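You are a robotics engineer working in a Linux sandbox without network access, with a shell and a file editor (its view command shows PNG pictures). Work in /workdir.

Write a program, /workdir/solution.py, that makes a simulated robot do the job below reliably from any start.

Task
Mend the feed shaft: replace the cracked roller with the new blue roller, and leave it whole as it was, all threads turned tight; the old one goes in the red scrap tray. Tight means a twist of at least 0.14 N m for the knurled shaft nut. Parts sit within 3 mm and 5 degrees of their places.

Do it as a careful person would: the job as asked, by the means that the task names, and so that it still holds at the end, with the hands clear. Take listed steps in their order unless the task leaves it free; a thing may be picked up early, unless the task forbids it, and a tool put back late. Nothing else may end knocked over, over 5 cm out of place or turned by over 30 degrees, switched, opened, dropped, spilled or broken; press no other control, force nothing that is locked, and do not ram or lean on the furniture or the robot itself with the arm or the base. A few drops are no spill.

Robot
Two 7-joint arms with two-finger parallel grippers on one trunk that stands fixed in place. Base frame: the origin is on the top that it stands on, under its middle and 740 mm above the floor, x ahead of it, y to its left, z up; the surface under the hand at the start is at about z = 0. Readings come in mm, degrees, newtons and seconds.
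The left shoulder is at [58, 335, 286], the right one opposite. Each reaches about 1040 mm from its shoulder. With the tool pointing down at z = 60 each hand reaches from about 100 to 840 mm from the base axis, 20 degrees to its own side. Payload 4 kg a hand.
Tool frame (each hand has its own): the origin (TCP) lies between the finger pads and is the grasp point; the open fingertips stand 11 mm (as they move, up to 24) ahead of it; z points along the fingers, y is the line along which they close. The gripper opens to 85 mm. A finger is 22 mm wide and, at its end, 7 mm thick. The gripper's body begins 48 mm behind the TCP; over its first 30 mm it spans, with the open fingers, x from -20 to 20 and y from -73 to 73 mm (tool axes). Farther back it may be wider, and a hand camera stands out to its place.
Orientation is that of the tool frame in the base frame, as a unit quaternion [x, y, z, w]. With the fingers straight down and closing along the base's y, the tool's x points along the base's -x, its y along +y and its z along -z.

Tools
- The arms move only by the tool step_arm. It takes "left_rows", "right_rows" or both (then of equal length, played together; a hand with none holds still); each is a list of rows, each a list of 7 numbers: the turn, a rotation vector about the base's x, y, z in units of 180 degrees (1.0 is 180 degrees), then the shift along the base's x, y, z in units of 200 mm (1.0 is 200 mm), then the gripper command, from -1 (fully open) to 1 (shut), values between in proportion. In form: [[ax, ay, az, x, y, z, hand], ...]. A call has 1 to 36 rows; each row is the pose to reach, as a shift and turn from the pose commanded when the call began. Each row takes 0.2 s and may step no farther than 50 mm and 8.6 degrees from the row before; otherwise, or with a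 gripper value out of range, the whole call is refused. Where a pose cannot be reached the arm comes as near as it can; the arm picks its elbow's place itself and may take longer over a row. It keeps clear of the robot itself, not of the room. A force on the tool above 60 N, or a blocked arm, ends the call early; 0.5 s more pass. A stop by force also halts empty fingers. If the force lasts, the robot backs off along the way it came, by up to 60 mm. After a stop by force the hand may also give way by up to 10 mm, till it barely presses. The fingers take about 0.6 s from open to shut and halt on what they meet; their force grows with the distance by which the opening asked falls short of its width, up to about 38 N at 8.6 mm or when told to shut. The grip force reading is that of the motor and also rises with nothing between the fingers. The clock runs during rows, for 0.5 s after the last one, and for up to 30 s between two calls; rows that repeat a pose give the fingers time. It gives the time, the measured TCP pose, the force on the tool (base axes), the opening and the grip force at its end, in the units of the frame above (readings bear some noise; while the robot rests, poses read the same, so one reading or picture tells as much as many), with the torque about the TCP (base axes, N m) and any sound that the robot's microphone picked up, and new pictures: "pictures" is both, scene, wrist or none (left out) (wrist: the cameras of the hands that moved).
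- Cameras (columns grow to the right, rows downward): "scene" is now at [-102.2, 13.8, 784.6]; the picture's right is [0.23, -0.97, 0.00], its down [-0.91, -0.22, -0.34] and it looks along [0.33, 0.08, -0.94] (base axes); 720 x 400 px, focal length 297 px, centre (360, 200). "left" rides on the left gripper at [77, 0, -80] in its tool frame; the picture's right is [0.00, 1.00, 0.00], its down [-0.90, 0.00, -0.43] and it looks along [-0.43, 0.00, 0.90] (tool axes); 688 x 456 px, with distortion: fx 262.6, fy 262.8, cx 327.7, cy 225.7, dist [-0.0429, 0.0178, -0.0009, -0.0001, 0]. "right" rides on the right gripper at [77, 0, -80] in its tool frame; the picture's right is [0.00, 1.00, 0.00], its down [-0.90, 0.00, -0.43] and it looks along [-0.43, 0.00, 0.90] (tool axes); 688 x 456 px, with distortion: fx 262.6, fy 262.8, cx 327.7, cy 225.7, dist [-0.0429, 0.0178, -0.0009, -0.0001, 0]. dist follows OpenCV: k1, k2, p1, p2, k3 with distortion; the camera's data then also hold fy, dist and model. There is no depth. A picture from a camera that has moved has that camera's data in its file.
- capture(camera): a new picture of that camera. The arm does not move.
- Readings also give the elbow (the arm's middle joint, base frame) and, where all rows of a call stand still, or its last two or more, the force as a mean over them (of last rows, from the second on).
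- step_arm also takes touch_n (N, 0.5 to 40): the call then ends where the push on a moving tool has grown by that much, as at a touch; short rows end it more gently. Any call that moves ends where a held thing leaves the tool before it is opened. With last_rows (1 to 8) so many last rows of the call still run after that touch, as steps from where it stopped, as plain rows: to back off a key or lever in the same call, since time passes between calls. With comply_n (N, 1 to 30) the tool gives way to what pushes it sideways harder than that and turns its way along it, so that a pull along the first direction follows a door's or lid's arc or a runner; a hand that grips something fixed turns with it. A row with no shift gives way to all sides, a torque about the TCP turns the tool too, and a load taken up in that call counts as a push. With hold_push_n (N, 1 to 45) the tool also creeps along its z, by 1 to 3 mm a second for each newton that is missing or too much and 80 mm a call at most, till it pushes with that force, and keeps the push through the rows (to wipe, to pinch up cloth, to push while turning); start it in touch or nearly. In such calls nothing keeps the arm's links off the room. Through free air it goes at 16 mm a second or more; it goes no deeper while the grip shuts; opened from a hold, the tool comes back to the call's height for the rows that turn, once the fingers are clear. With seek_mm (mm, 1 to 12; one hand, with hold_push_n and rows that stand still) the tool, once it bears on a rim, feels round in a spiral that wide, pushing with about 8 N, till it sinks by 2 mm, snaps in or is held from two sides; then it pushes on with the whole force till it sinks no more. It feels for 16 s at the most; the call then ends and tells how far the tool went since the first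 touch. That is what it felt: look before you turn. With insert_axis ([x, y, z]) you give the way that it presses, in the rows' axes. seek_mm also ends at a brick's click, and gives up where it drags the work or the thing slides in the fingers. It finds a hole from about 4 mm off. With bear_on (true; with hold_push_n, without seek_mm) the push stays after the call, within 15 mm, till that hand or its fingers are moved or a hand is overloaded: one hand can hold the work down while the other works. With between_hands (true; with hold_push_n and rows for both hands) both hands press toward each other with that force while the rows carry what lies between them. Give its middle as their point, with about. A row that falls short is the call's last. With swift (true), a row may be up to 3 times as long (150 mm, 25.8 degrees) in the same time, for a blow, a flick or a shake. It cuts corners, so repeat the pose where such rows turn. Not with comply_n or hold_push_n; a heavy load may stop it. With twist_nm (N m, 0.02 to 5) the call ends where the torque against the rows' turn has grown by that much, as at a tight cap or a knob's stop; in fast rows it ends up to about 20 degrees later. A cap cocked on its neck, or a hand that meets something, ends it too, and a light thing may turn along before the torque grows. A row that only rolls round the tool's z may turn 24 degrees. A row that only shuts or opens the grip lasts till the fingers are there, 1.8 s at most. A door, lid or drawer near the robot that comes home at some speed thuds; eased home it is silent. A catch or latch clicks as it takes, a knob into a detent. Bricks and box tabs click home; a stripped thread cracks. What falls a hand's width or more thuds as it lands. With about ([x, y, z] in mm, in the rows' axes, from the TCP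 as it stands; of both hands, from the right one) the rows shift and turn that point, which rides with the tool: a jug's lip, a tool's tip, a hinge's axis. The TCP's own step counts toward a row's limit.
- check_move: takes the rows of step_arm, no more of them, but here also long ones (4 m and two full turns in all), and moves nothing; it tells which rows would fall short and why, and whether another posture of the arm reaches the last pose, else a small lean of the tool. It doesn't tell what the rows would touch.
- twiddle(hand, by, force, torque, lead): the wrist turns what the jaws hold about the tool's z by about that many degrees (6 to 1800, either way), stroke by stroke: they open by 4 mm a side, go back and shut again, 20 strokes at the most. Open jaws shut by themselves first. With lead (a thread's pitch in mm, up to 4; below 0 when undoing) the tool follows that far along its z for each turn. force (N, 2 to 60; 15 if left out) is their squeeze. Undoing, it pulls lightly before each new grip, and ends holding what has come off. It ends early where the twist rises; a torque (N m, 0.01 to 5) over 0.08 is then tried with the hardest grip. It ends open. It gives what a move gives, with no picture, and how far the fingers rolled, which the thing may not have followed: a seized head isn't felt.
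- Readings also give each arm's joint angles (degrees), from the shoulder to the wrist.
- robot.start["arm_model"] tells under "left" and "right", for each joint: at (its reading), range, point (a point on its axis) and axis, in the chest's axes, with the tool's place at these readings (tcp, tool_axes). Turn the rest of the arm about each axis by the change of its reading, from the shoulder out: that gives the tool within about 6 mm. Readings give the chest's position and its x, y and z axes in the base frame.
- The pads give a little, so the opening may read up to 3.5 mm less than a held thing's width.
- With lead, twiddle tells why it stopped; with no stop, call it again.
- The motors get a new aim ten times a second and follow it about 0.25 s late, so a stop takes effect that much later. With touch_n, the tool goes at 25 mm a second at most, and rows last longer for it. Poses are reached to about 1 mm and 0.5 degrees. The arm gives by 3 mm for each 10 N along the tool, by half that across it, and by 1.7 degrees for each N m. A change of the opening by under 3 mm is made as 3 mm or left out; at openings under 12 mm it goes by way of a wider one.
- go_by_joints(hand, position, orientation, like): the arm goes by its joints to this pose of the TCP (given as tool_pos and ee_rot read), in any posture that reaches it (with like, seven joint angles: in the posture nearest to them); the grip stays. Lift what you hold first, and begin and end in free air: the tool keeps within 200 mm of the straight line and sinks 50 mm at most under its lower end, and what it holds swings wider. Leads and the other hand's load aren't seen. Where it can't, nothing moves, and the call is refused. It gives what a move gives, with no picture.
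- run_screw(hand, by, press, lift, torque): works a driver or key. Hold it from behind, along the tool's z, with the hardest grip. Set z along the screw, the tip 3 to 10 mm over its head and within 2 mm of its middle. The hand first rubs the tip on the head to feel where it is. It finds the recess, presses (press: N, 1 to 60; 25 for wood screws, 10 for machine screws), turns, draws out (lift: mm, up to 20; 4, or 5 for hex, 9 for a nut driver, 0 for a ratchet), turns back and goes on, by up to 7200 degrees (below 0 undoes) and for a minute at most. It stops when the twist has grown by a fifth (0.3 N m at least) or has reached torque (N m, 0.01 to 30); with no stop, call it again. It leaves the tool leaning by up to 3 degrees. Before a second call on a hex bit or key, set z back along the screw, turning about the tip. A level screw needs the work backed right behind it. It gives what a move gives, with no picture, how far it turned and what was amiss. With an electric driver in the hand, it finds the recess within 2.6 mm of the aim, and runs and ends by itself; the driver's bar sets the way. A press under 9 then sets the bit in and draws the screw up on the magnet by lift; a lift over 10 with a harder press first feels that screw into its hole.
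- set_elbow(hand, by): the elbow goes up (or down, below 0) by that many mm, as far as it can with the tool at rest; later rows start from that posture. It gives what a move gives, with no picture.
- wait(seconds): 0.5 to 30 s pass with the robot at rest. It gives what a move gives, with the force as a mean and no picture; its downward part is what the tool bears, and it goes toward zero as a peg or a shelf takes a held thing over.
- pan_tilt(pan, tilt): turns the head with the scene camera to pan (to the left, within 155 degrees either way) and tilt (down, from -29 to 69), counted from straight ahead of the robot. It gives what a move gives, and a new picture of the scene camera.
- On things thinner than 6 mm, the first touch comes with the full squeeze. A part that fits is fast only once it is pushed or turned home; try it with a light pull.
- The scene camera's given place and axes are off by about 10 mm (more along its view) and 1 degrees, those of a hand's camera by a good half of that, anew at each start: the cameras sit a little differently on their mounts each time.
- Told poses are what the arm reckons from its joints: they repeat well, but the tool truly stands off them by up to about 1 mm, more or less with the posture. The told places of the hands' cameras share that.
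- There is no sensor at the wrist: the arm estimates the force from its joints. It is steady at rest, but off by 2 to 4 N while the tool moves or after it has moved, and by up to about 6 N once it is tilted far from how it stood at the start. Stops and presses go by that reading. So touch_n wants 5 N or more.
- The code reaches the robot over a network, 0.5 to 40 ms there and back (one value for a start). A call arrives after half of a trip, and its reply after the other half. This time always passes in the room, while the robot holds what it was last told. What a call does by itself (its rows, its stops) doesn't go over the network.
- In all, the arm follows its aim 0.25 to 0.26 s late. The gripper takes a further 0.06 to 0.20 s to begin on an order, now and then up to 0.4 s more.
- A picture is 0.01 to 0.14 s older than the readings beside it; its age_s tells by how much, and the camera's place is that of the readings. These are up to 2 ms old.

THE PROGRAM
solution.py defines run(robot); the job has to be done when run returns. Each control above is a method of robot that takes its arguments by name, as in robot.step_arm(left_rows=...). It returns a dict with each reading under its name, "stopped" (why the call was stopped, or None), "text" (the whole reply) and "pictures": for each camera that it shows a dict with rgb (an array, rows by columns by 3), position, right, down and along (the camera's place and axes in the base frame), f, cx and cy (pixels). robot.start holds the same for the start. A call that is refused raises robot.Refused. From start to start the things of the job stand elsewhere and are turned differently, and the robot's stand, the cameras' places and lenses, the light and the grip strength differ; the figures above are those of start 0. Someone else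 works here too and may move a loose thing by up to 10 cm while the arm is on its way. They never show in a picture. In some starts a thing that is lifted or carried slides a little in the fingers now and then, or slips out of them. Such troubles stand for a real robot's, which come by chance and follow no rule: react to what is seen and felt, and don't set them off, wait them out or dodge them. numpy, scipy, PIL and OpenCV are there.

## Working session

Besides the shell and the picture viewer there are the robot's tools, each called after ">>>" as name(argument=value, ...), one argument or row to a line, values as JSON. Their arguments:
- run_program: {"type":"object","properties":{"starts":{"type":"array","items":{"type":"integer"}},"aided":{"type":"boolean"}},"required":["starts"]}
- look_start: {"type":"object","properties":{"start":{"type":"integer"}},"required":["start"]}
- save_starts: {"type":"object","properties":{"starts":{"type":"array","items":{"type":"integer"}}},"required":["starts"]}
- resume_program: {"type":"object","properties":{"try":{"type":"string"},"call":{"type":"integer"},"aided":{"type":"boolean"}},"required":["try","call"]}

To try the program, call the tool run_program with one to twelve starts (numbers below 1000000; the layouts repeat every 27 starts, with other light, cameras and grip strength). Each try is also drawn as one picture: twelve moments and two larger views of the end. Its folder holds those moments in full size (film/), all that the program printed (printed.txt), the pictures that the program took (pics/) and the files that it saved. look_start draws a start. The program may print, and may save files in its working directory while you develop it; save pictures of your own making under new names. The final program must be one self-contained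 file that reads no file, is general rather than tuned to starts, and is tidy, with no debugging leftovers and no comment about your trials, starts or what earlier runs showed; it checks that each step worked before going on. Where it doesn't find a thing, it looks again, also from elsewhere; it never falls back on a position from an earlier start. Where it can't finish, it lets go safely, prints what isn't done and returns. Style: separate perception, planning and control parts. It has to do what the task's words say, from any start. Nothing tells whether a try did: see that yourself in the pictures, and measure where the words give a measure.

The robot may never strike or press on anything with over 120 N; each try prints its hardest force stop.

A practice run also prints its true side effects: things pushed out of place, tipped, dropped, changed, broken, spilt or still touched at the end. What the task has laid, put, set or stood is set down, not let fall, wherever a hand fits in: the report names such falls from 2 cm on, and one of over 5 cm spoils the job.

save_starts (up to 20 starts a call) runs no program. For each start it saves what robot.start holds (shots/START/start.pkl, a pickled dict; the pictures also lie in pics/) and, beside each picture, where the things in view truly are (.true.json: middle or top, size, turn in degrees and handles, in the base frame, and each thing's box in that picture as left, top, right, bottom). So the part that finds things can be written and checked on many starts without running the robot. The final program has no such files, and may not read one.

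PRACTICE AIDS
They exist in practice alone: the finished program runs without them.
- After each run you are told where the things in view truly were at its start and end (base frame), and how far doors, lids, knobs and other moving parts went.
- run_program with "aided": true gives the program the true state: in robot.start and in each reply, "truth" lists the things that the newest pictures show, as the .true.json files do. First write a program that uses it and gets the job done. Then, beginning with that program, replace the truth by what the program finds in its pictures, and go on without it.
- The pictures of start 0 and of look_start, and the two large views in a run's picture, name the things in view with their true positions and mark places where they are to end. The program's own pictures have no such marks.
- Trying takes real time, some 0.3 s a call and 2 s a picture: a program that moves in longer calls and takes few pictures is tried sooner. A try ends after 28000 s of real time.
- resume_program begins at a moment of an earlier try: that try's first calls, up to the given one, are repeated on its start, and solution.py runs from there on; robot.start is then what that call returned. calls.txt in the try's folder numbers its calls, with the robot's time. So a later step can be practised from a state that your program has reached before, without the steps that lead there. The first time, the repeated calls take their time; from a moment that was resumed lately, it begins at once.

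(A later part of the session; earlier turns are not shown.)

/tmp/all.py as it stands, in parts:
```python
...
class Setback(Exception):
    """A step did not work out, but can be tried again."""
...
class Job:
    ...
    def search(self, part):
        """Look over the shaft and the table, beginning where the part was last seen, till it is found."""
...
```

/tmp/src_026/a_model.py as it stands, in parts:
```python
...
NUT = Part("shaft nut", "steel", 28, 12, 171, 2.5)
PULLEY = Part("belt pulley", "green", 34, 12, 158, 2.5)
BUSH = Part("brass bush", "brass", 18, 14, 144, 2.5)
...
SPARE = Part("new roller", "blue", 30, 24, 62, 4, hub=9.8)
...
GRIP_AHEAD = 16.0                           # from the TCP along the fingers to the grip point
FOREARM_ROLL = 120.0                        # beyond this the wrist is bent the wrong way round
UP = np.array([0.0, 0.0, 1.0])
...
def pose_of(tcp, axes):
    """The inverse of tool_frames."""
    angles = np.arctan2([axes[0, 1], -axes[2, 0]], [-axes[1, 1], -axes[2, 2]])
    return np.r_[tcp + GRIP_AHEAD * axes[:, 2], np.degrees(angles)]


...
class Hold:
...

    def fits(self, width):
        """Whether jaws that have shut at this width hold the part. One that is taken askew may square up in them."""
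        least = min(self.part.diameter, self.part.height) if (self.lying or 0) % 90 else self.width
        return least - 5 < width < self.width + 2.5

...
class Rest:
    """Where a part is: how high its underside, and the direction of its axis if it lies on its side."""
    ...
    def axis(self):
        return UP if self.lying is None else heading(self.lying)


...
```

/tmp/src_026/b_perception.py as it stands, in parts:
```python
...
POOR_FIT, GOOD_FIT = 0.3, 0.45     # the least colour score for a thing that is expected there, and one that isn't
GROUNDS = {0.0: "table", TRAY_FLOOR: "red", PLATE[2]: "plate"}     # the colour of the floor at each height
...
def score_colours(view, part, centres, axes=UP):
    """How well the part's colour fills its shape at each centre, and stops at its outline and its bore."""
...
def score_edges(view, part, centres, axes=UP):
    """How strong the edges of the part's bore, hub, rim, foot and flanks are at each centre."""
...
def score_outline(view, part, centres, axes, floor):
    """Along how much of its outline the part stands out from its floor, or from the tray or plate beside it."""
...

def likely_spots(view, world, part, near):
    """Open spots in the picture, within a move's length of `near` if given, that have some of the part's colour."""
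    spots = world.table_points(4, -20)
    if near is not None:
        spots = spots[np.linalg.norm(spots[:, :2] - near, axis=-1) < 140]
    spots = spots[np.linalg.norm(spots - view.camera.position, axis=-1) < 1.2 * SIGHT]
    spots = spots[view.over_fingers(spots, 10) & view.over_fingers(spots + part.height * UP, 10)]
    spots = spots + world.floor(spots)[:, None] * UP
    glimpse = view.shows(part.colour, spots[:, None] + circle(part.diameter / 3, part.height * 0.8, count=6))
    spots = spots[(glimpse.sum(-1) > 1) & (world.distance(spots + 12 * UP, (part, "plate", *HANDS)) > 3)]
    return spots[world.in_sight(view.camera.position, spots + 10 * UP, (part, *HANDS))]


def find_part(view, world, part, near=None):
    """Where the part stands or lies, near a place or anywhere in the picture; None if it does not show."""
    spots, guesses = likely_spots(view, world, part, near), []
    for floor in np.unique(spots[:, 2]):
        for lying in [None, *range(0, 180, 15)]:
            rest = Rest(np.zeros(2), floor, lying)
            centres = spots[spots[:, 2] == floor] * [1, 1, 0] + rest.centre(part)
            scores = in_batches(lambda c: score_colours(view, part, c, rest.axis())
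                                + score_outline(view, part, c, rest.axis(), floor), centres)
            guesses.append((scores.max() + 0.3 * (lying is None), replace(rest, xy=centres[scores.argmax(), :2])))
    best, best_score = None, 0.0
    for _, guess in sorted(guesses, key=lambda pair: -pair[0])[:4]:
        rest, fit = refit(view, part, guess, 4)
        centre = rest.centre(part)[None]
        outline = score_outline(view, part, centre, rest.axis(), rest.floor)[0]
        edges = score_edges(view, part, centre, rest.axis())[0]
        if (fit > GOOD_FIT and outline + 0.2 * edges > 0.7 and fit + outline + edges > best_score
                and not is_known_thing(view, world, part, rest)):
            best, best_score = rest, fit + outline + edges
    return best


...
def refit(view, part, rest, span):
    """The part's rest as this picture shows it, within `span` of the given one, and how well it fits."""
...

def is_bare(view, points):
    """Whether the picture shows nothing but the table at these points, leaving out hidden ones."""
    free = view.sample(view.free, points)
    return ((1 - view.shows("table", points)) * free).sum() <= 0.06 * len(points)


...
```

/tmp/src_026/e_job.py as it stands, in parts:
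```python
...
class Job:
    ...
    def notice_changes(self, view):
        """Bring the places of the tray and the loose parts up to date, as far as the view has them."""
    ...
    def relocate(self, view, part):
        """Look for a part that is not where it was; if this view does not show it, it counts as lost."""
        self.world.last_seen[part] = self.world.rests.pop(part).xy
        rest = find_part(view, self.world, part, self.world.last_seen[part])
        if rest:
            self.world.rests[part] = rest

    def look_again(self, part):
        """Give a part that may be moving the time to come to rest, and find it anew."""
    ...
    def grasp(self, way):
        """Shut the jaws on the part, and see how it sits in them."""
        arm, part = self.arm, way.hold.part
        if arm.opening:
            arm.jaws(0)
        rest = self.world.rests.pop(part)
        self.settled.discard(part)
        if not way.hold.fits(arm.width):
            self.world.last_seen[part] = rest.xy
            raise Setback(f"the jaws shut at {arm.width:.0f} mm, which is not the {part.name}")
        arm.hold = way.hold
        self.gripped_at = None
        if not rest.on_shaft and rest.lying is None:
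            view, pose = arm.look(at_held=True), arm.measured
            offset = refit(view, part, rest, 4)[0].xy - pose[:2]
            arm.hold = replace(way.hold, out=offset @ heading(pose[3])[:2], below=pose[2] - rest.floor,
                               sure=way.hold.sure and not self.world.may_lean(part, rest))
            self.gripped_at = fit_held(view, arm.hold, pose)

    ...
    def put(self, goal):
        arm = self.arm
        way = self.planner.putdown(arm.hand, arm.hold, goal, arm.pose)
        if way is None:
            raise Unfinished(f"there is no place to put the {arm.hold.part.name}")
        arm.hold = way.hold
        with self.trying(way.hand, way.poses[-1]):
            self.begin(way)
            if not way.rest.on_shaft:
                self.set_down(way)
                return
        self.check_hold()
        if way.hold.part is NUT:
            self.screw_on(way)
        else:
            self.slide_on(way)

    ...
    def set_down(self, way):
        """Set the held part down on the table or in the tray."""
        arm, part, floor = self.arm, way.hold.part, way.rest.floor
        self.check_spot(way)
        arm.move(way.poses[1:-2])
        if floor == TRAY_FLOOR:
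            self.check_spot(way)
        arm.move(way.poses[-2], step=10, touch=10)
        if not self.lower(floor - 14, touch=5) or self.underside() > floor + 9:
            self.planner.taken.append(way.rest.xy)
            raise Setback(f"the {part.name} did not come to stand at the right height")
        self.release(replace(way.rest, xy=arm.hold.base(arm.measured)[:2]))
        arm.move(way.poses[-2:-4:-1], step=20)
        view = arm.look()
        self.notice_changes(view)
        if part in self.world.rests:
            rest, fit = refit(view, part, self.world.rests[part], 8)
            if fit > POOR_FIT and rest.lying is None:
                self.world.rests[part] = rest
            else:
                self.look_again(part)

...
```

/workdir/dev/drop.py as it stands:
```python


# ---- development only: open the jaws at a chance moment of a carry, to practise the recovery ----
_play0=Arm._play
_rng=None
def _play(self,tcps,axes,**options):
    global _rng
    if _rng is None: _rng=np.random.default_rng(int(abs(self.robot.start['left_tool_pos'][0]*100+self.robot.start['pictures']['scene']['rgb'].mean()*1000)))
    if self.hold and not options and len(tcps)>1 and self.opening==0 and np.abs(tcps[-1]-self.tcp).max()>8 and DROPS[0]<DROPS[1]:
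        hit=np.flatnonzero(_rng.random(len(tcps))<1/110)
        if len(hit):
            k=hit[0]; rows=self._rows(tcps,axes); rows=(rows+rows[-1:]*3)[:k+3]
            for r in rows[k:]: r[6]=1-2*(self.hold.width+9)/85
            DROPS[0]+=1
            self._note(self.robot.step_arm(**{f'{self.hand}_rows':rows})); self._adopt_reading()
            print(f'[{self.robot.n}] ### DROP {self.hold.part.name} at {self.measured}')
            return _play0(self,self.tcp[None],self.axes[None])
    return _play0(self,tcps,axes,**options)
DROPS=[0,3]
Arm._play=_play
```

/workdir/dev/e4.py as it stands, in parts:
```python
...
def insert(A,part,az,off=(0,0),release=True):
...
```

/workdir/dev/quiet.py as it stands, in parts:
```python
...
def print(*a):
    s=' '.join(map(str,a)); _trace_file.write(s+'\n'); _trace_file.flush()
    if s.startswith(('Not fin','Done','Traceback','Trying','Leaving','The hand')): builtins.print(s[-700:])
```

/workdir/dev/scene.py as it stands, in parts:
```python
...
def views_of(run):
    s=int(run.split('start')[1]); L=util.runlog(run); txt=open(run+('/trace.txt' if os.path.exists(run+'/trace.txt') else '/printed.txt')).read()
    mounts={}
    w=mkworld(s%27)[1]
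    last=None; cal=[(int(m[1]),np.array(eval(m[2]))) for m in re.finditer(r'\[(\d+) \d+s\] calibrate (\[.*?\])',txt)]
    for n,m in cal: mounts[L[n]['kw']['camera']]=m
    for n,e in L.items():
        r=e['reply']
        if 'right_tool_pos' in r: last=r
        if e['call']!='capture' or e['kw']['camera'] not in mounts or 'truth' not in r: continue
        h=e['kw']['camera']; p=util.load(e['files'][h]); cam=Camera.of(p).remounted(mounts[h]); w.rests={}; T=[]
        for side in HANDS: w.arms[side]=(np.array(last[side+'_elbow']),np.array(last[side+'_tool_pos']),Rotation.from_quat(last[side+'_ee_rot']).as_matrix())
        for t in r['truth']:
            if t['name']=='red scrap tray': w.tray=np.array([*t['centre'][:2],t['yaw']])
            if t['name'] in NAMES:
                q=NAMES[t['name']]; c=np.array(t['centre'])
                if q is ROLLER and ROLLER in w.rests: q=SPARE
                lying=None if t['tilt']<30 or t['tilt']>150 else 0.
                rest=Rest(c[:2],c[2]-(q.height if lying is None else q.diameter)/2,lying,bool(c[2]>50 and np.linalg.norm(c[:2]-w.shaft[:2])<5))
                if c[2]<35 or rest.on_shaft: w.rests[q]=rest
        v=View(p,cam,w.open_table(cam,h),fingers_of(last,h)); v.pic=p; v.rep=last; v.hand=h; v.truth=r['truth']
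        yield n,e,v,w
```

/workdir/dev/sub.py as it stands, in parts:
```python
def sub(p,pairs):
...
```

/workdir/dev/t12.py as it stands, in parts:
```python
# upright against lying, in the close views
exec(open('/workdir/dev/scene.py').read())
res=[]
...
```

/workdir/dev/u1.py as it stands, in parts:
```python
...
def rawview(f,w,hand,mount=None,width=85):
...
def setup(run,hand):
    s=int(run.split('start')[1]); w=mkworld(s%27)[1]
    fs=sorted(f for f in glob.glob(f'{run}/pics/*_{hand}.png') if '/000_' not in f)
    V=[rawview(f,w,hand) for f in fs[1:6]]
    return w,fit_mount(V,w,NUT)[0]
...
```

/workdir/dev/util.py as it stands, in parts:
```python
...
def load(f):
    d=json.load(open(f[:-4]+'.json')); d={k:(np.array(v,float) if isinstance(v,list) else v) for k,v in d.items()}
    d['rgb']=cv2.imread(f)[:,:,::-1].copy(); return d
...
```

```bash
cd /workdir && cat > /tmp/a.py <<'EOF'
import pickle,numpy as np
np.set_printoptions(suppress=True,precision=2,linewidth=200)
R=pickle.load(open('/tmp/t12a.pkl','rb'))+pickle.load(open('/tmp/t12b.pkl','rb'))
print(len(R),max(r[7] for r in R))
for W in ([1,1,1],[0,0,1],[1,0,1]):
  print('weights',W)
  for name in sorted({r[2] for r in R}):
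    for hover in (True,False):
        for ly in (False,True):
            X=[r for r in R if r[2]==name and r[3]==ly and (r[4]>40)==hover]
            if not X: continue
            m=np.array([(r[6]@W)[0]-(r[6]@W)[1:].max() for r in X])*(-1 if ly else 1)
            k=np.argsort(m)[:3]
            print(f'  {name:15s} {"hover" if hover else "low  "} {"lying  " if ly else "upright"} n={len(X):3d} margin',np.percentile(m,[0,5,50]),[(X[i][0][5:8]+X[i][0][-4:],X[i][1],round(X[i][5]),round(float(m[i]),2)) for i in k if m[i]<0.05])
EOF
python3 /tmp/a.py; python3 - <<'EOF'
import json,glob,re,numpy as np
W={}
for f in glob.glob('/workdir/runs/0[12][0-9]_*/printed.txt')+glob.glob('/workdir/runs/*/trace.txt'):
    name=None
    for l in open(f):
        m=re.search(r'begin (left|right) ([a-z ]+) \[',l)
        if m: name=m[2]
        m=re.search(r'grasp w ([\d.]+)',l)
        if m: W.setdefault(name,[]).append(float(m[1]))
for k,v in W.items(): v=np.sort(v); print(k,len(v),v[:14],np.median(v),v[-8:])
EOF
```

```text
651 0.4732675552368164
weights [1, 1, 1]
  belt pulley     hover upright n= 50 margin [0.61 0.67 0.87] []
  belt pulley     low   upright n= 27 margin [0.4  0.5  0.85] []
  brass bush      hover upright n= 50 margin [0.18 0.22 0.63] []
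  brass bush      hover lying   n= 22 margin [0.01 0.03 0.24] [('020t221', 356, 30, 0.01), ('020t221', 432, 30, 0.03)]
  brass bush      low   upright n= 24 margin [0.18 0.29 0.74] []
  brass bush      low   lying   n= 11 margin [0.14 0.18 0.31] []
  cracked roller  hover upright n= 30 margin [0.72 0.86 1.29] []
  cracked roller  hover lying   n=  1 margin [1.39 1.39 1.39] []
  cracked roller  low   lying   n=  2 margin [-0.06 -0.06 -0.02] [('023t262', 216, 45, -0.06), ('023t262', 218, 45, 0.02)]
  long spacer     hover upright n= 64 margin [0.91 0.96 1.23] []
  long spacer     hover lying   n= 29 margin [0.57 0.68 1.12] []
  long spacer     low   upright n= 32 margin [0.62 0.73 1.16] []
  long spacer     low   lying   n= 15 margin [0.42 0.45 1.17] []
  new roller      hover upright n= 61 margin [0.8  0.87 1.5 ] []
  new roller      hover lying   n= 20 margin [1.17 1.26 1.45] []
  new roller      low   upright n= 30 margin [0.24 0.39 0.81] []
  new roller      low   lying   n= 12 margin [0.68 0.88 1.31] []
  shaft nut       hover upright n= 62 margin [0.35 0.38 0.89] []
  shaft nut       low   upright n= 26 margin [0.31 0.83 1.17] []
  upper roller    hover upright n= 39 margin [0.89 0.92 0.99] []
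  upper roller    hover lying   n=  7 margin [1.23 1.26 1.42] []
  upper roller    low   upright n= 34 margin [0.24 0.25 0.42] []
  upper roller    low   lying   n=  3 margin [1.16 1.16 1.17] []
weights [0, 0, 1]
  belt pulley     hover upright n= 50 margin [0.3  0.36 0.48] []
  belt pulley     low   upright n= 27 margin [0.26 0.29 0.45] []
  brass bush      hover upright n= 50 margin [0.15 0.18 0.56] []
  brass bush      hover lying   n= 22 margin [0.01 0.04 0.22] [('020t221', 356, 30, 0.01), ('023t241', 499, 30, 0.04), ('020t221', 432, 30, 0.05)]
  brass bush      low   upright n= 24 margin [0.21 0.24 0.65] []
  brass bush      low   lying   n= 11 margin [0.27 0.27 0.31] []
  cracked roller  hover upright n= 30 margin [0.61 0.66 0.85] []
  cracked roller  hover lying   n=  1 margin [0.81 0.81 0.81] []
  cracked roller  low   lying   n=  2 margin [-0.03 -0.02 -0.  ] [('023t262', 216, 45, -0.03), ('023t262', 218, 45, 0.02)]
  long spacer     hover upright n= 64 margin [0.13 0.18 0.43] []
  long spacer     hover lying   n= 29 margin [0.27 0.27 0.49] []
  long spacer     low   upright n= 32 margin [-0.15  0.06  0.32] [('018t189', 236, 30, -0.15), ('023t256', 266, 30, 0.04)]
  long spacer     low   lying   n= 15 margin [0.16 0.16 0.32] []
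  new roller      hover upright n= 61 margin [0.45 0.51 0.76] []
  new roller      hover lying   n= 20 margin [0.61 0.64 0.8 ] []
  new roller      low   upright n= 30 margin [0.06 0.2  0.38] []
  new roller      low   lying   n= 12 margin [0.43 0.44 0.6 ] []
  shaft nut       hover upright n= 62 margin [0.28 0.38 0.85] []
  shaft nut       low   upright n= 26 margin [0.21 0.27 0.55] []
  upper roller    hover upright n= 39 margin [0.4  0.42 0.53] []
  upper roller    hover lying   n=  7 margin [0.51 0.56 0.71] []
  upper roller    low   upright n= 34 margin [-0.05  0.01  0.16] [('018t210', 188, 30, -0.05), ('023t245', 313, 30, 0.0), ('023t241', 189, 30, 0.01)]
  upper roller    low   lying   n=  3 margin [0.62 0.63 0.65] []
weights [1, 0, 1]
  belt pulley     hover upright n= 50 margin [0.51 0.55 0.69] []
  belt pulley     low   upright n= 27 margin [0.4  0.44 0.6 ] []
  brass bush      hover upright n= 50 margin [0.18 0.22 0.63] []
  brass bush      hover lying   n= 22 margin [0.01 0.03 0.18] [('020t221', 356, 30, 0.01), ('020t221', 432, 30, 0.03), ('020t221', 331, 0, 0.04)]
  brass bush      low   upright n= 24 margin [0.21 0.31 0.75] []
  brass bush      low   lying   n= 11 margin [0.23 0.23 0.28] []
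  cracked roller  hover upright n= 30 margin [0.46 0.76 1.21] []
  cracked roller  hover lying   n=  1 margin [1.07 1.07 1.07] []
  cracked roller  low   lying   n=  2 margin [-0.1  -0.09 -0.04] [('023t262', 216, 45, -0.1), ('023t262', 218, 45, 0.01)]
  long spacer     hover upright n= 64 margin [0.55 0.62 0.76] []
  long spacer     hover lying   n= 29 margin [0.37 0.39 0.69] []
  long spacer     low   upright n= 32 margin [0.04 0.37 0.66] [('018t189', 236, 30, 0.04)]
  long spacer     low   lying   n= 15 margin [0.29 0.3  0.61] []
  new roller      hover upright n= 61 margin [0.65 0.73 1.25] []
  new roller      hover lying   n= 20 margin [1.1  1.11 1.28] []
  new roller      low   upright n= 30 margin [0.18 0.33 0.7 ] []
  new roller      low   lying   n= 12 margin [0.47 0.57 1.12] []
  shaft nut       hover upright n= 62 margin [0.51 0.57 1.08] []
  shaft nut       low   upright n= 26 margin [0.3  0.55 0.86] []
  upper roller    hover upright n= 39 margin [0.73 0.74 0.85] []
  upper roller    hover lying   n=  7 margin [1.06 1.08 1.2 ] []
  upper roller    low   upright n= 34 margin [0.2  0.24 0.41] []
  upper roller    low   lying   n=  3 margin [0.79 0.8  0.89] []
shaft nut 100 [26.8 26.9 27.1 27.1 27.1 27.1 27.1 27.1 27.1 27.1 27.1 27.1 27.1 27.1] 27.45 [28.1 28.1 28.1 28.1 28.1 28.1 28.1 28.1]
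belt pulley 101 [32.6 32.6 32.7 32.8 32.8 32.8 32.8 32.8 32.8 32.8 32.8 32.8 32.8 32.8] 33.5 [34.  34.  34.  34.  34.  34.  34.1 34.1]
brass bush 108 [14.  14.  14.  14.1 16.3 16.3 16.3 16.4 16.5 16.6 16.6 16.6 16.6 16.6] 17.15 [18.  18.  18.  18.  18.  18.  18.1 18.1]
upper roller 120 [24.  24.2 28.7 28.8 28.8 28.8 28.8 28.8 28.8 28.8 28.8 28.9 28.9 28.9] 29.6 [30.1 30.1 30.1 30.1 30.1 30.1 30.1 30.1]
long spacer 130 [14.7 14.7 14.7 14.7 14.7 14.7 14.7 14.7 14.7 14.7 14.7 14.7 14.7 14.7] 15.5 [16.1 16.1 16.1 16.1 16.1 33.9 33.9 34.3]
cracked roller 56 [28.7 28.8 28.8 28.8 28.9 29.2 29.4 29.4 29.4 29.5 29.5 29.5 29.6 29.6] 29.7 [30.  30.  30.  30.1 30.1 30.1 30.1 30.1]
new roller 65 [24.4 24.8 28.3 28.7 28.7 28.7 28.8 28.8 28.8 28.9 29.  29.  29.1 29.1] 29.5 [30.  30.  30.  30.1 30.1 30.1 30.1 30.1]
```

```bash
cd /workdir && python3 - <<'EOF'
import sys; sys.path.insert(0,'dev')
from sub import sub
sub('src/b_perception.py',[
('''        rest, fit = refit(view, part, guess, 4)
        centre = rest.centre(part)[None]
        outline = score_outline(view, part, centre, rest.axis(), rest.floor)[0]
        edges = score_edges(view, part, centre, rest.axis())[0]
        if (fit''','''        rest, fit = refit(view, part, guess, 4)
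        _, outline, edges = score_rest(view, part, rest)
        if (fit'''),
('''def likely_spots(''','''def score_rest(view, part, rest):
    """The scores of the part's colours, outline and edges at a rest off the shaft."""
    at = (view, part, rest.centre(part)[None], rest.axis())
    return np.r_[score_colours(*at), score_outline(*at, rest.floor), score_edges(*at)]


def likely_spots('''),
('''def is_bare(''','''def best_posture(view, part, rest):
    """This rest, or one with the part turned otherwise if that fits better. It takes a close view to tell."""
    lyings = range(0, 180, 20) if rest.lying is None else [None, *(rest.lying + np.arange(40, 150, 20))]
    rests = [rest] + [refit(view, part, replace(rest, lying=lying), 5)[0] for lying in lyings]
    return max(rests, key=lambda at: score_rest(view, part, at).sum() - 0.06 * (at.lying is None))


def is_bare('''),
])
sub('src/a_model.py',[
('''    def fits(self, width):
        """Whether jaws that have shut at this width hold the part. One that is taken askew may square up in them."""''',
'''    def fits(self, width, slack=5.0):
        """Whether jaws that have shut at this width hold the part. One that is taken askew may square up in them."""'''),
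("least - 5 < width","least - slack < width"),
('''FOREARM_ROLL = 120.0 ''','''PAD_GIVE = 3.5                              # the opening may read this much less than a held thing's width
FOREARM_ROLL = 120.0 '''),
])
sub('src/e_job.py',[
('''        self.world.rests[part] = rest
        self.notice_changes(view)
        way.poses''','''        self.world.rests[part] = best_posture(view, part, rest)
        if self.world.rests[part] is not rest:
            raise Setback(f"the {part.name} is not turned as it seemed to be")
        self.notice_changes(view)
        way.poses'''),
("if not way.hold.fits(arm.width):","if not way.hold.fits(arm.width, PAD_GIVE):"),
("if fit > POOR_FIT and rest.lying is None:\n                self.world.rests[part] = rest",
 "rest = best_posture(view, part, rest)\n            if fit > POOR_FIT and rest.lying is None:\n                self.world.rests[part] = rest"),
])
EOF
cat > dev/t13.py <<'EOF'
# best_posture in the close views: does it keep a right rest, and put a wrong one right?
exec(open('/workdir/dev/scene.py').read())
from collections import Counter
C=Counter()
for run in sys.argv[1:]:
    prev={}
    for n,e,v,w in views_of(run):
        st=e['stack']
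        if not('aim' in st or ('set_down' in st and 'check_spot' not in st)): continue
        tcp=np.array(v.rep[v.hand+'_tool_pos'])
        c=[(np.linalg.norm(r.xy-tcp[:2]),q,r) for q,r in w.rests.items() if not r.on_shaft]
        if not c: continue
        d,q,r=min(c,key=lambda x:x[0])
        if d>60: continue
        r.floor=min(GROUNDS,key=lambda f:abs(f-r.floor)); pose=pose_of(tcp,Rotation.from_quat(v.rep[v.hand+'_ee_rot']).as_matrix())
        up=refit(v,q,replace(r,lying=None),6)[0]; b=best_posture(v,q,up)
        ok=(b.lying is None)==(r.lying is None); C[(r.lying is None,ok)]+=1
        if not ok: print('WRONG',run,n,q.name,pose,b)
        if r.lying is not None and ok:
            if q in prev and np.linalg.norm(prev[q].xy-b.xy)<3 and 'aim' in st:
                a=refit(v,q,prev[q],6)[0]; b2=best_posture(v,q,a); C[('dir',b2 is a)]+=1
                if b2 is not a: print('FLIP',run,n,q.name,pose,a,b2,score_rest(v,q,a),score_rest(v,q,b2))
            prev[q]=b
print(C)
EOF
(timeout 560 python3 dev/t13.py runs/018_* runs/023_* &  timeout 560 python3 dev/t13.py runs/019_* runs/020_* ; wait)
cat > /tmp/u2.py <<'EOF'
exec(open('/workdir/dev/u1.py').read().split("\nif __name__")[0])
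run='runs/028_start324'; w,m=setup(run,'right')
for q in (NUT,PULLEY,BUSH,SPARE): del w.rests[q]
for n,xy in ((343,(216,172)),(346,(216,172)),(385,(280,113)),(389,(280,113)),(391,(280,113)),(414,(282,251)),(418,(282,251)),(421,(282,251))):
    v=rawview(f'{run}/pics/{n}_right.png',w,'right',m,32); r,fit=refit(v,BUSH,Rest(np.array(xy,float)),6); b=best_posture(v,BUSH,r)
    print(n,v.camera.position,r.xy,score_rest(v,BUSH,r),b.lying,score_rest(v,BUSH,b))
EOF
python3 /tmp/u2.py
```

```text
Counter({(True, True): 190, (False, True): 81, ('dir', True): 38})
Counter({(True, True): 339, (False, True): 41, ('dir', True): 14})
343 [315.44 208.01 126.76] [215.94 172.39] [0.97 0.76 1.26] 92.0 [0.98 0.88 1.26]
346 [315.24 208.01  78.66] [211.7  169.32] [0.99 0.48 1.14] 115.0 [0.93 0.55 1.25]
385 [252.67 185.93 156.12] [280.33 111.13] [0.95 0.87 0.88] 24.0 [0.87 0.99 1.33]
389 [252.97 187.13 107.92] [279.58 114.37] [0.97 0.74 0.77] 18.0 [0.86 0.95 1.31]
391 [252.87 187.13 107.82] [278.11 113.84] [0.89 0.41 0.93] 28.0 [0.96 0.51 1.31]
414 [256.78 321.13 155.82] [281.2  252.11] [0.89 0.68 0.97] 16.0 [0.91 1.   1.28]
418 [254.98 323.93 107.62] [283.76 251.72] [0.93 0.78 0.82] 16.0 [0.89 0.98 1.28]
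421 [257.78 323.43 108.32] [282.46 251.59] [0.9  0.39 1.  ] 27.0 [0.96 0.49 1.38]
```

```bash
cd /workdir && cat dev/quiet.py dev/build.sh; dev/build.sh dev/tail.py dev/drop.py dev/quiet.py && python3 -c "import ast;ast.parse(open('solution.py').read())" && wc -l solution.py
```

```text
# ---- development only: keep the reply short ----
import builtins
_trace_file=open('trace.txt','w')
def print(*a):
    s=' '.join(map(str,a)); _trace_file.write(s+'\n'); _trace_file.flush()
    if s.startswith(('Not fin','Done','Traceback','Trying','Leaving','The hand')): builtins.print(s[-700:])
#!/bin/sh
cd /workdir; cat src/[a-e]_*.py "$@" > solution.py; python3 -c "import ast;ast.parse(open('solution.py').read())"; python3 -m pyflakes solution.py 2>/dev/null; wc -l solution.py
2086 solution.py
2086 solution.py
```

>>> run_program(
  starts=[351,353,358,361,364,368,371,374,376,377],
  aided=true,
)

```text
start 351: the program ran to its end; ended at 457 s after 329 calls; force stops 0; side effects: vr feed lower on the floor; picture: runs/029_start351/film.png
truly, at the start (base frame, mm): drive gear middle [151.0, 127.0, 41.0], turned -86.0 degrees; short spacer middle [151.0, 127.0, 54.0], turned -86.0 degrees; blue roller middle [81.0, 168.0, 12.0], turned -177.0 degrees; long spacer middle [151.0, 127.0, 103.0], turned -86.0 degrees; blue roller middle [151.0, 127.0, 132.0], turned -86.0 degrees; brass bush middle [151.0, 127.0, 151.0], turned -86.0 degrees; belt pulley middle [151.0, 127.0, 164.0], turned -86.0 degrees; knurled shaft nut middle [151.0, 127.0, 177.0], turned -86.0 degrees; cracked roller middle [151.0, 127.0, 74.0], turned -86.0 degrees; feed scrap top [212.0, -159.0, 4.0], turned -86.0 degrees; leaflet middle [454.0, 252.0, 133.0], turned -86.0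 degrees; red scrap tray middle [212.0, -159.0, 15.0], turned -86.0 degrees
truly, at the end (base frame, mm): drive gear middle [151.0, 127.0, 41.0], turned -86.0 degrees; short spacer middle [151.0, 127.0, 54.0], turned -86.0 degrees; blue roller middle [-1399.0, 259.0, -728.0], turned -156.0 degrees; long spacer middle [167.0, 18.0, 17.0], turned 148.0 degrees; blue roller middle [294.0, 120.0, 12.0], turned -84.0 degrees; brass bush middle [284.0, 239.0, 7.0], turned -94.0 degrees; belt pulley middle [208.0, 247.0, 6.0], turned -116.0 degrees; knurled shaft nut middle [245.0, 174.0, 6.0], turned -24.0 degrees; cracked roller middle [215.0, -159.0, 16.0], turned -86.0 degrees; feed scrap top [212.0, -159.0, 4.0], turned -86.0 degrees; leaflet middle [454.0, 252.0, 133.0], turned -86.0 degrees; red scrap tray middle [212.0, -159.0, 15.0], turned -86.0 degrees
Trying again: the upper roller has slipped from the fingers.
Trying again: the long spacer has slipped from the fingers.
Trying again: the new roller has slipped from the fingers.
Trying again: the new roller has slipped from the fingers.
Leaving out a view: there is no free way for the left arm.
Leaving out a view: there is no free way for the left arm.
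Leaving out a view: there is no free way for the left arm.
Leaving out a view: there is no free way for the left arm.
Not finished: the new roller was not found.

start 353: the program ran to its end; ended at 641 s after 427 calls; force stops 0; side effects: none; picture: runs/029_start353/film.png
truly, at the start (base frame, mm): drive gear middle [181.0, 114.0, 41.0], turned -95.0 degrees; short spacer middle [181.0, 114.0, 54.0], turned -95.0 degrees; blue roller middle [81.0, 73.0, 12.0], turned 90.0 degrees; blue roller middle [181.0, 114.0, 132.0], turned -95.0 degrees; belt pulley middle [181.0, 114.0, 164.0], turned -95.0 degrees; knurled shaft nut middle [181.0, 114.0, 177.0], turned -95.0 degrees; cracked roller middle [181.0, 114.0, 74.0], turned -95.0 degrees; feed scrap top [183.0, -53.0, 4.0], turned 117.0 degrees; leaflet middle [489.0, 90.0, 133.0], turned -103.0 degrees; red scrap tray middle [183.0, -53.0, 15.0], turned 117.0 degrees
truly, at the end (base frame, mm): drive gear middle [181.0, 114.0, 41.0], turned -95.0 degrees; short spacer middle [181.0, 114.0, 54.0], turned -95.0 degrees; blue roller middle [181.0, 114.0, 74.0], turned 40.0 degrees; blue roller middle [181.0, 114.0, 132.0], turned -95.0 degrees; belt pulley middle [181.0, 114.0, 164.0], turned -55.0 degrees; knurled shaft nut middle [181.0, 114.0, 177.0], turned -8.0 degrees; cracked roller middle [187.0, -49.0, 16.0], turned -75.0 degrees; feed scrap top [183.0, -53.0, 4.0], turned 117.0 degrees; red scrap tray middle [183.0, -53.0, 15.0], turned 117.0 degrees; leaflet middle [489.0, 90.0, 133.0], turned -103.0 degrees
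Trying again: the long spacer has slipped from the fingers.
Trying again: the brass bush is not where it was.
Trying again: the shaft nut has slipped from the fingers.
Done: the new roller is on the shaft, the nut is tight, and the cracked roller is in the tray.

start 358: the program ran to its end; ended at 663 s after 454 calls; force stops 0; side effects: none; picture: runs/029_start358/film.png
truly, at the start (base frame, mm): drive gear middle [143.0, 171.0, 41.0], turned -89.0 degrees; blue roller middle [261.0, 171.0, 12.0], turned -4.0 degrees; blue roller middle [143.0, 171.0, 132.0], turned -89.0 degrees; belt pulley middle [143.0, 171.0, 164.0], turned -89.0 degrees; knurled shaft nut middle [143.0, 171.0, 177.0], turned -89.0 degrees; cracked roller middle [143.0, 171.0, 74.0], turned -89.0 degrees; feed scrap top [191.0, -117.0, 4.0], turned -89.0 degrees; leaflet middle [454.0, 162.0, 133.0], turned -92.0 degrees
truly, at the end (base frame, mm): drive gear middle [143.0, 172.0, 41.0], turned -88.0 degrees; blue roller middle [143.0, 171.0, 74.0], turned -4.0 degrees; long spacer middle [143.0, 171.0, 103.0], turned -106.0 degrees; blue roller middle [143.0, 171.0, 132.0], turned -88.0 degrees; brass bush middle [143.0, 171.0, 151.0], turned -98.0 degrees; belt pulley middle [143.0, 171.0, 164.0], turned -68.0 degrees; knurled shaft nut middle [143.0, 171.0, 177.0], turned -66.0 degrees; cracked roller middle [190.0, -115.0, 16.0], turned 134.0 degrees; feed scrap top [190.0, -117.0, 4.0], turned -89.0 degrees; leaflet middle [454.0, 162.0, 133.0], turned -92.0 degrees; red scrap tray middle [190.0, -117.0, 15.0], turned -89.0 degrees
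Trying again: the long spacer has slipped from the fingers.
Trying again: the cracked roller has slipped from the fingers.
Trying again: the right arm cannot get down to the cracked roller's place from this side.
Trying again: the right arm cannot get down to the cracked roller's place from this side.
Trying again: the belt pulley has slipped from the fingers.
Done: the new roller is on the shaft, the nut is tight, and the cracked roller is in the tray.

start 361: the program ran to its end; ended at 668 s after 448 calls; force stops 0; side effects: none; picture: runs/029_start361/film.png
truly, at the start (base frame, mm): drive gear middle [170.0, 152.0, 41.0], turned -92.0 degrees; blue roller middle [116.0, 27.0, 12.0], turned 159.0 degrees; long spacer middle [170.0, 152.0, 103.0], turned -92.0 degrees; blue roller middle [170.0, 152.0, 132.0], turned -92.0 degrees; belt pulley middle [170.0, 152.0, 164.0], turned -92.0 degrees; knurled shaft nut middle [170.0, 152.0, 177.0], turned -92.0 degrees; cracked roller middle [170.0, 152.0, 74.0], turned -92.0 degrees; feed scrap top [201.0, -139.0, 4.0], turned -92.0 degrees; leaflet middle [486.0, 61.0, 133.0], turned -101.0 degrees; red scrap tray middle [201.0, -139.0, 15.0], turned -92.0 degrees
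truly, at the end (base frame, mm): 
Trying again: the shaft nut has slipped from the fingers.
Trying again: the shaft nut has slipped from the fingers.
Trying again: the belt pulley has slipped from the fingers.
Done: the new roller is on the shaft, the nut is tight, and the cracked roller is in the tray.

start 364: the program ran to its end; ended at 946 s after 620 calls; force stops 0; side effects: none; picture: runs/029_start364/film.png
truly, at the start (base frame, mm): drive gear middle [163.0, 161.0, 41.0], turned -87.0 degrees; blue roller middle [184.0, -13.0, 12.0], turned -123.0 degrees; blue roller middle [163.0, 161.0, 132.0], turned -87.0 degrees; belt pulley middle [163.0, 161.0, 164.0], turned -87.0 degrees; knurled shaft nut middle [163.0, 161.0, 177.0], turned -87.0 degrees; cracked roller middle [163.0, 161.0, 74.0], turned -87.0 degrees; feed scrap top [216.0, -127.0, 4.0], turned -87.0 degrees; leaflet middle [421.0, 214.0, 133.0], turned -88.0 degrees
truly, at the end (base frame, mm): drive gear middle [163.0, 161.0, 41.0], turned -87.0 degrees; blue roller middle [163.0, 161.0, 74.0], turned -173.0 degrees; long spacer middle [163.0, 161.0, 103.0], turned 101.0 degrees; blue roller middle [163.0, 161.0, 132.0], turned -87.0 degrees; brass bush middle [163.0, 161.0, 151.0], turned -70.0 degrees; belt pulley middle [163.0, 161.0, 164.0], turned -87.0 degrees; knurled shaft nut middle [163.0, 161.0, 177.0], turned 71.0 degrees; cracked roller middle [219.0, -123.0, 16.0], turned -87.0 degrees; feed scrap top [216.0, -127.0, 4.0], turned -87.0 degrees; leaflet middle [421.0, 214.0, 133.0], turned -88.0 degrees; red scrap tray middle [216.0, -127.0, 15.0], turned -87.0 degrees
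Trying again: the shaft nut has slipped from the fingers.
Trying again: the long spacer has slipped from the fingers.
Trying again: there is no room for the hand at the long spacer.
Trying again: the long spacer has slipped from the fingers.
Trying again: the long spacer has slipped from the fingers.
Trying again: the long spacer is not where it was.
Trying again: there is no room for the hand at the long spacer.
Trying again: the brass bush is not where it was.
Trying again: the brass bush is not turned as it seemed to be.
Done: the new roller is on the shaft, the nut is tight, and the cracked roller is in the tray.

start 368: the program ran to its end; ended at 647 s after 421 calls; force stops 0; side effects: none; picture: runs/029_start368/film.png
truly, at the start (base frame, mm): drive gear middle [116.0, 100.0, 41.0], turned -90.0 degrees; blue roller middle [218.0, 83.0, 12.0], turned 21.0 degrees; blue roller middle [116.0, 100.0, 132.0], turned -90.0 degrees; belt pulley middle [116.0, 100.0, 164.0], turned -90.0 degrees; knurled shaft nut middle [116.0, 100.0, 177.0], turned -90.0 degrees; cracked roller middle [116.0, 100.0, 74.0], turned -90.0 degrees; feed scrap top [151.0, -39.0, 4.0], turned -76.0 degrees; leaflet middle [369.0, 185.0, 133.0], turned -89.0 degrees; red scrap tray middle [151.0, -39.0, 15.0], turned -76.0 degrees
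truly, at the end (base frame, mm): 
Trying again: the shaft nut has slipped from the fingers.
Trying again: the upper roller has slipped from the fingers.
Trying again: the cracked roller has slipped from the fingers.
Done: the new roller is on the shaft, the nut is tight, and the cracked roller is in the tray.

start 371: the program ran to its end; ended at 623 s after 424 calls; force stops 0; side effects: none; picture: runs/029_start371/film.png
truly, at the start (base frame, mm): drive gear middle [155.0, -9.0, 41.0], turned -92.0 degrees; blue roller middle [146.0, 98.0, 12.0], turned -141.0 degrees; long spacer middle [155.0, -9.0, 103.0], turned -92.0 degrees; blue roller middle [155.0, -9.0, 132.0], turned -92.0 degrees; belt pulley middle [155.0, -9.0, 164.0], turned -92.0 degrees; knurled shaft nut middle [155.0, -9.0, 177.0], turned -92.0 degrees; cracked roller middle [155.0, -9.0, 74.0], turned -92.0 degrees; feed scrap top [187.0, -141.0, 4.0], turned -118.0 degrees; leaflet middle [451.0, 61.0, 133.0], turned -86.0 degrees; red scrap tray middle [187.0, -141.0, 15.0], turned -118.0 degrees
truly, at the end (base frame, mm): drive gear middle [155.0, -9.0, 41.0], turned -93.0 degrees; blue roller middle [155.0, -9.0, 74.0], turned -142.0 degrees; long spacer middle [155.0, -9.0, 103.0], turned -144.0 degrees; blue roller middle [155.0, -9.0, 132.0], turned -110.0 degrees; belt pulley middle [155.0, -9.0, 164.0], turned -94.0 degrees; knurled shaft nut middle [155.0, -9.0, 177.0], turned -45.0 degrees; cracked roller middle [184.0, -143.0, 16.0], turned -101.0 degrees; feed scrap top [187.0, -141.0, 4.0], turned -118.0 degrees; red scrap tray middle [187.0, -141.0, 15.0], turned -118.0 degrees; leaflet middle [451.0, 61.0, 133.0], turned -86.0 degrees
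Trying again: the belt pulley has slipped from the fingers.
Trying again: the belt pulley has slipped from the fingers.
Trying again: the brass bush has slipped from the fingers.
Trying again: the upper roller has slipped from the fingers.
Done: the new roller is on the shaft, the nut is tight, and the cracked roller is in the tray.

start 374: the program ran to its end; ended at 571 s after 366 calls; force stops 0; side effects: none; picture: runs/029_start374/film.png
truly, at the start (base frame, mm): drive gear middle [129.0, 173.0, 41.0], turned -95.0 degrees; blue roller middle [239.0, 171.0, 12.0], turned 94.0 degrees; long spacer middle [129.0, 173.0, 103.0], turned -95.0 degrees; blue roller middle [129.0, 173.0, 132.0], turned -95.0 degrees; brass bush middle [129.0, 173.0, 151.0], turned -95.0 degrees; belt pulley middle [129.0, 173.0, 164.0], turned -95.0 degrees; knurled shaft nut middle [129.0, 173.0, 177.0], turned -95.0 degrees; cracked roller middle [129.0, 173.0, 74.0], turned -95.0 degrees; feed scrap top [121.0, -11.0, 4.0], turned 74.0 degrees; leaflet middle [467.0, 62.0, 133.0], turned -100.0 degrees; red scrap tray middle [121.0, -11.0, 15.0], turned 74.0 degrees
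truly, at the end (base frame, mm): drive gear middle [129.0, 173.0, 41.0], turned -95.0 degrees; blue roller middle [129.0, 173.0, 74.0], turned 101.0 degrees; long spacer middle [129.0, 173.0, 103.0], turned -137.0 degrees; blue roller middle [129.0, 173.0, 132.0], turned 50.0 degrees; brass bush middle [129.0, 173.0, 151.0], turned -40.0 degrees; belt pulley middle [129.0, 173.0, 164.0], turned -103.0 degrees; knurled shaft nut middle [129.0, 173.0, 177.0], turned -23.0 degrees; cracked roller middle [124.0, -7.0, 16.0], turned -95.0 degrees; feed scrap top [121.0, -11.0, 4.0], turned 74.0 degrees; red scrap tray middle [121.0, -11.0, 15.0], turned 74.0 degrees; leaflet middle [467.0, 62.0, 133.0], turned -100.0 degrees
Trying again: the upper roller has slipped from the fingers.
Done: the new roller is on the shaft, the nut is tight, and the cracked roller is in the tray.

start 376: the program ran to its end; ended at 828 s after 546 calls; force stops 0; side effects: none; picture: runs/029_start376/film.png
truly, at the start (base frame, mm): drive gear middle [173.0, 168.0, 41.0], turned -91.0 degrees; blue roller middle [101.0, 245.0, 12.0], turned -20.0 degrees; long spacer middle [173.0, 168.0, 103.0], turned -91.0 degrees; blue roller middle [173.0, 168.0, 132.0], turned -91.0 degrees; belt pulley middle [173.0, 168.0, 164.0], turned -91.0 degrees; knurled shaft nut middle [173.0, 168.0, 177.0], turned -91.0 degrees; cracked roller middle [173.0, 168.0, 74.0], turned -91.0 degrees; feed scrap top [207.0, -123.0, 4.0], turned -91.0 degrees; leaflet middle [354.0, 254.0, 133.0], turned -84.0 degrees
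truly, at the end (base frame, mm): drive gear middle [173.0, 168.0, 41.0], turned -91.0 degrees; blue roller middle [173.0, 168.0, 74.0], turned -41.0 degrees; long spacer middle [173.0, 168.0, 103.0], turned -90.0 degrees; blue roller middle [173.0, 168.0, 132.0], turned -78.0 degrees; brass bush middle [173.0, 168.0, 151.0], turned -3.0 degrees; belt pulley middle [173.0, 169.0, 164.0], turned -98.0 degrees; knurled shaft nut middle [173.0, 168.0, 177.0], turned -36.0 degrees; cracked roller middle [208.0, -118.0, 16.0], turned -62.0 degrees; feed scrap top [207.0, -123.0, 4.0], turned -91.0 degrees; leaflet middle [354.0, 254.0, 133.0], turned -84.0 degrees; red scrap tray middle [207.0, -123.0, 15.0], turned -91.0 degrees
Trying again: the upper roller has slipped from the fingers.
Trying again: the brass bush has slipped from the fingers.
Trying again: the shaft nut has slipped from the fingers.
Trying again: the shaft nut has slipped from the fingers.
Trying again: the shaft nut is not turned as it seemed to be.
Done: the new roller is on the shaft, the nut is tight, and the cracked roller is in the tray.

start 377: the program ran to its end; ended at 599 s after 407 calls; force stops 0; side effects: none; picture: runs/029_start377/film.png
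truly, at the start (base frame, mm): drive gear middle [145.0, 72.0, 41.0], turned -85.0 degrees; blue roller middle [116.0, -127.0, 12.0], turned -135.0 degrees; long spacer middle [145.0, 72.0, 103.0], turned -85.0 degrees; blue roller middle [145.0, 72.0, 132.0], turned -85.0 degrees; brass bush middle [145.0, 72.0, 151.0], turned -85.0 degrees; belt pulley middle [145.0, 72.0, 164.0], turned -85.0 degrees; knurled shaft nut middle [145.0, 72.0, 177.0], turned -85.0 degrees; cracked roller middle [145.0, 72.0, 74.0], turned -85.0 degrees; feed scrap top [212.0, -213.0, 4.0], turned -85.0 degrees; leaflet middle [407.0, 192.0, 133.0], turned -66.0 degrees; red scrap tray middle [212.0, -213.0, 15.0], turned -85.0 degrees
truly, at the end (base frame, mm): drive gear middle [145.0, 72.0, 41.0], turned -85.0 degrees; blue roller middle [145.0, 72.0, 74.0], turned -136.0 degrees; long spacer middle [145.0, 72.0, 103.0], turned -107.0 degrees; blue roller middle [145.0, 72.0, 132.0], turned -85.0 degrees; belt pulley middle [145.0, 72.0, 164.0], turned -73.0 degrees; knurled shaft nut middle [145.0, 72.0, 177.0], turned -5.0 degrees; cracked roller middle [211.0, -213.0, 16.0], turned -75.0 degrees; feed scrap top [212.0, -213.0, 4.0], turned -85.0 degrees; leaflet middle [407.0, 192.0, 133.0], turned -66.0 degrees; red scrap tray middle [212.0, -213.0, 15.0], turned -85.0 degrees
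Trying again: the left camera could not be measured on the shaft nut.
Trying again: the belt pulley has slipped from the fingers.
Done: the new roller is on the shaft, the nut is tight, and the cracked roller is in the tray.
```

```bash
cd /workdir && grep -n -A40 "DONE cracked" runs/029_start351/trace.txt | cut -c1-220 | head -60; echo; grep -n -B9 -A8 "not turned" runs/029_start376/trace.txt | cut -c1-220; echo;  grep -n -B9 -A8 "not turned" runs/029_start364/trace.txt | cut -c1-220; grep -c DROP runs/029_*/trace.txt
```

```text
45:[213 309s] deliver DONE cracked roller Rest(xy=array([ 215. , -159.1]), floor=4.0, lying=None, on_shaft=False)
46-[217 317s] begin right new roller [ 81.1 167.7  11.8 170.    0. ] stroke 0.0 q [ 65.  34. -38.  79.  21.  74.  66.]
47-   fit_held 0.0
48-[225 326s] grasp w 29.1 out -0.5 below 11.8 (11.8) ref 0.0
49-Trying again: the new roller has slipped from the fingers.
50-[235 337s] relocate new roller Rest(xy=array([ 40.2, 172.8]), floor=np.float64(0.0), lying=np.float64(170.0), on_shaft=False)
51-[235 337s] search new roller Rest(xy=array([ 40.2, 172.8]), floor=np.float64(0.0), lying=np.float64(170.0), on_shaft=False)
52-[238 339s] begin right new roller [ 40.2 172.8  15.  170.    0. ] stroke 0.0 q [ 71.  34. -37.  78.  20.  74.  62.]
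53-[244 347s] grasp w 29.6 out 0.0 below 15.0 (15.0) ref None
54-   heard 245 thud
55-[245] ### DROP new roller at [ 39.9 172.4 207.5 171.1  -0.1]
56-   heard 246 thud, thud, thud, thud
57-Trying again: the new roller has slipped from the fingers.
58-   check 297 left hand would fall short: row 4 (row 4: the arm would meet the other arm; short by 19.0 mm and 22.0 degrees; no clear posture reaches the last pose from here; it does with the tool turned by [-10.0, 12.
59-Leaving out a view: there is no free way for the left arm.
60-   check 298 left hand would fall short: row 5 (row 5: the arm would meet the other arm; short by 20.0 mm and 29.0 degrees; no clear posture reaches the last pose from here; it does with the tool turned by [-11.0, 11.
61-Leaving out a view: there is no free way for the left arm.
62-   check 302 left hand would fall short: row 3 (row 3: the arm would meet the other arm; short by 31.0 mm and 24.0 degrees; no clear posture reaches the last pose from here; it does with the tool turned by [-15.0, 1.0
63-Leaving out a view: there is no free way for the left arm.
64-   check 303 left hand would fall short: row 2, 5 (row 2: the arm would meet the other arm; short by 9.0 mm and 13.0 degrees; no clear posture reaches the last pose from here; it does with the tool turned by [-11.0, 1
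65-Leaving out a view: there is no free way for the left arm.
66-Not finished: the new roller was not found.
67-Left to do: new roller to the shaft, long spacer to the shaft, upper roller to the shaft, brass bush to the shaft, belt pulley to the shaft, shaft nut to the shaft.
68-end 329 456.7 real 1058

113-[455 654s] begin right shaft nut [197.1  52.9  14.9 152.   30. ] stroke 0.0 q [ 61.  34. -48.  92.  45.  91.  33.]
114-[457 656s] relocate shaft nut Rest(xy=array([225.1,  40.7]), floor=np.float64(0.0), lying=None, on_shaft=False)
115-[464 663s] grasp w 27.8 out -10.0 below 14.9 (14.9) ref None
116-   heard 468 thud
117-[468] ### DROP shaft nut at [406.4  -7.9 234.1 110.  -40.9]
118-Trying again: the shaft nut has slipped from the fingers.
119-[476 682s] relocate shaft nut Rest(xy=array([402.5, -22.9]), floor=np.float64(0.0), lying=np.float64(105.0), on_shaft=False)
120-[476 682s] search shaft nut Rest(xy=array([402.5, -22.9]), floor=np.float64(0.0), lying=np.float64(105.0), on_shaft=False)
121-[480 689s] begin right shaft nut [405.1 -32.6  14.9 -75.   30. ] stroke 0.0 q [ 11.  21. -12. 102. -31.  58. -80.]
122:Trying again: the shaft nut is not turned as it seemed to be.
123-[486 696s] begin right shaft nut [ 405.2  -24.9   10.5 -120.     0. ] stroke 0.0 q [  49.   24.   11.   88.   -5.   68. -157.]
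124-   fit_held 0.0
125-[492 702s] grasp w 28.1 out 0.1 below 9.6 (10.5) ref 0.0
126-[496 710s] begin right shaft nut [173.  168.7 180.6   0.    0. ] stroke 70.0 q [ 66.  32. -20.  77.  11.  73. -86.]
127-   fit_held 0.26666666666666666
128-[500 714s] meet_shaft 178.2
129-[540 822s] tighten 0.28 az -2.5
130-[543 825s] tighten 0.30 az -2.5

99-   fit_held 0.2666666666666667
100-[478 703s] meet_shaft 168.8
101-   wobble [163.  162.  166.6]
102-   release at [163.  161.8 119.7] F [ 1.4 -0.4  0.3]
103-[483 715s] deliver DONE upper roller Rest(xy=array([162.9, 162. ]), floor=120, lying=None, on_shaft=True)
104-[487 719s] begin right brass bush [ 56.7 147.8  10.6  40.    0. ] stroke 0.0 q [ 65.  32. -42.  83.  22.  73. -69.]
105-[494 727s] relocate brass bush Rest(xy=array([130.2,  90.7]), floor=np.float64(0.0), lying=np.float64(18.0), on_shaft=False)
106-Trying again: the brass bush is not where it was.
107-[498 734s] begin right brass bush [130.2  90.7  10.6 -72.    0. ] stroke 0.0 q [  69.   20.  -16.   94.    6.   66. -158.]
108:Trying again: the brass bush is not turned as it seemed to be.
109-[506 747s] begin left brass bush [130.   87.9  13.9 -90.   20. ] stroke 0.0 q [ 49.  16. -38. 108.  11.  80.  -1.]
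110-   fit_held 0.0
111-[512 753s] grasp w 18.0 out -0.7 below 13.4 (13.9) ref 0.0
112-[516 758s] begin left brass bush [163.2 161.3 157.4 -70.   20. ] stroke 0.0 q [ 36.   8. -30. 116.   5.  78.   2.]
113-   fit_held 0.0
114-[520 762s] meet_shaft 168.2
115-   wobble [162.1 162.  165.7]
116-   release at [161.9 162.  143.4] F [-0.4  0.3  1.1]
runs/029_start351/trace.txt:3
runs/029_start353/trace.txt:1
runs/029_start358/trace.txt:3
runs/029_start361/trace.txt:3
runs/029_start364/trace.txt:3
runs/029_start368/trace.txt:3
runs/029_start371/trace.txt:3
runs/029_start374/trace.txt:1
runs/029_start376/trace.txt:3
runs/029_start377/trace.txt:1
```

```bash
cd /workdir && dev/build.sh && python3 dev/lint.py; awk 'length>120' solution.py; grep -n -i "development\|truth\|open(" solution.py; cp solution.py /tmp/solution_030.py; rm -rf /tmp/src_030; cp -r src /tmp/src_030
```

```text
2005 solution.py
unused: ['_', '__init__']
undefined: []
```

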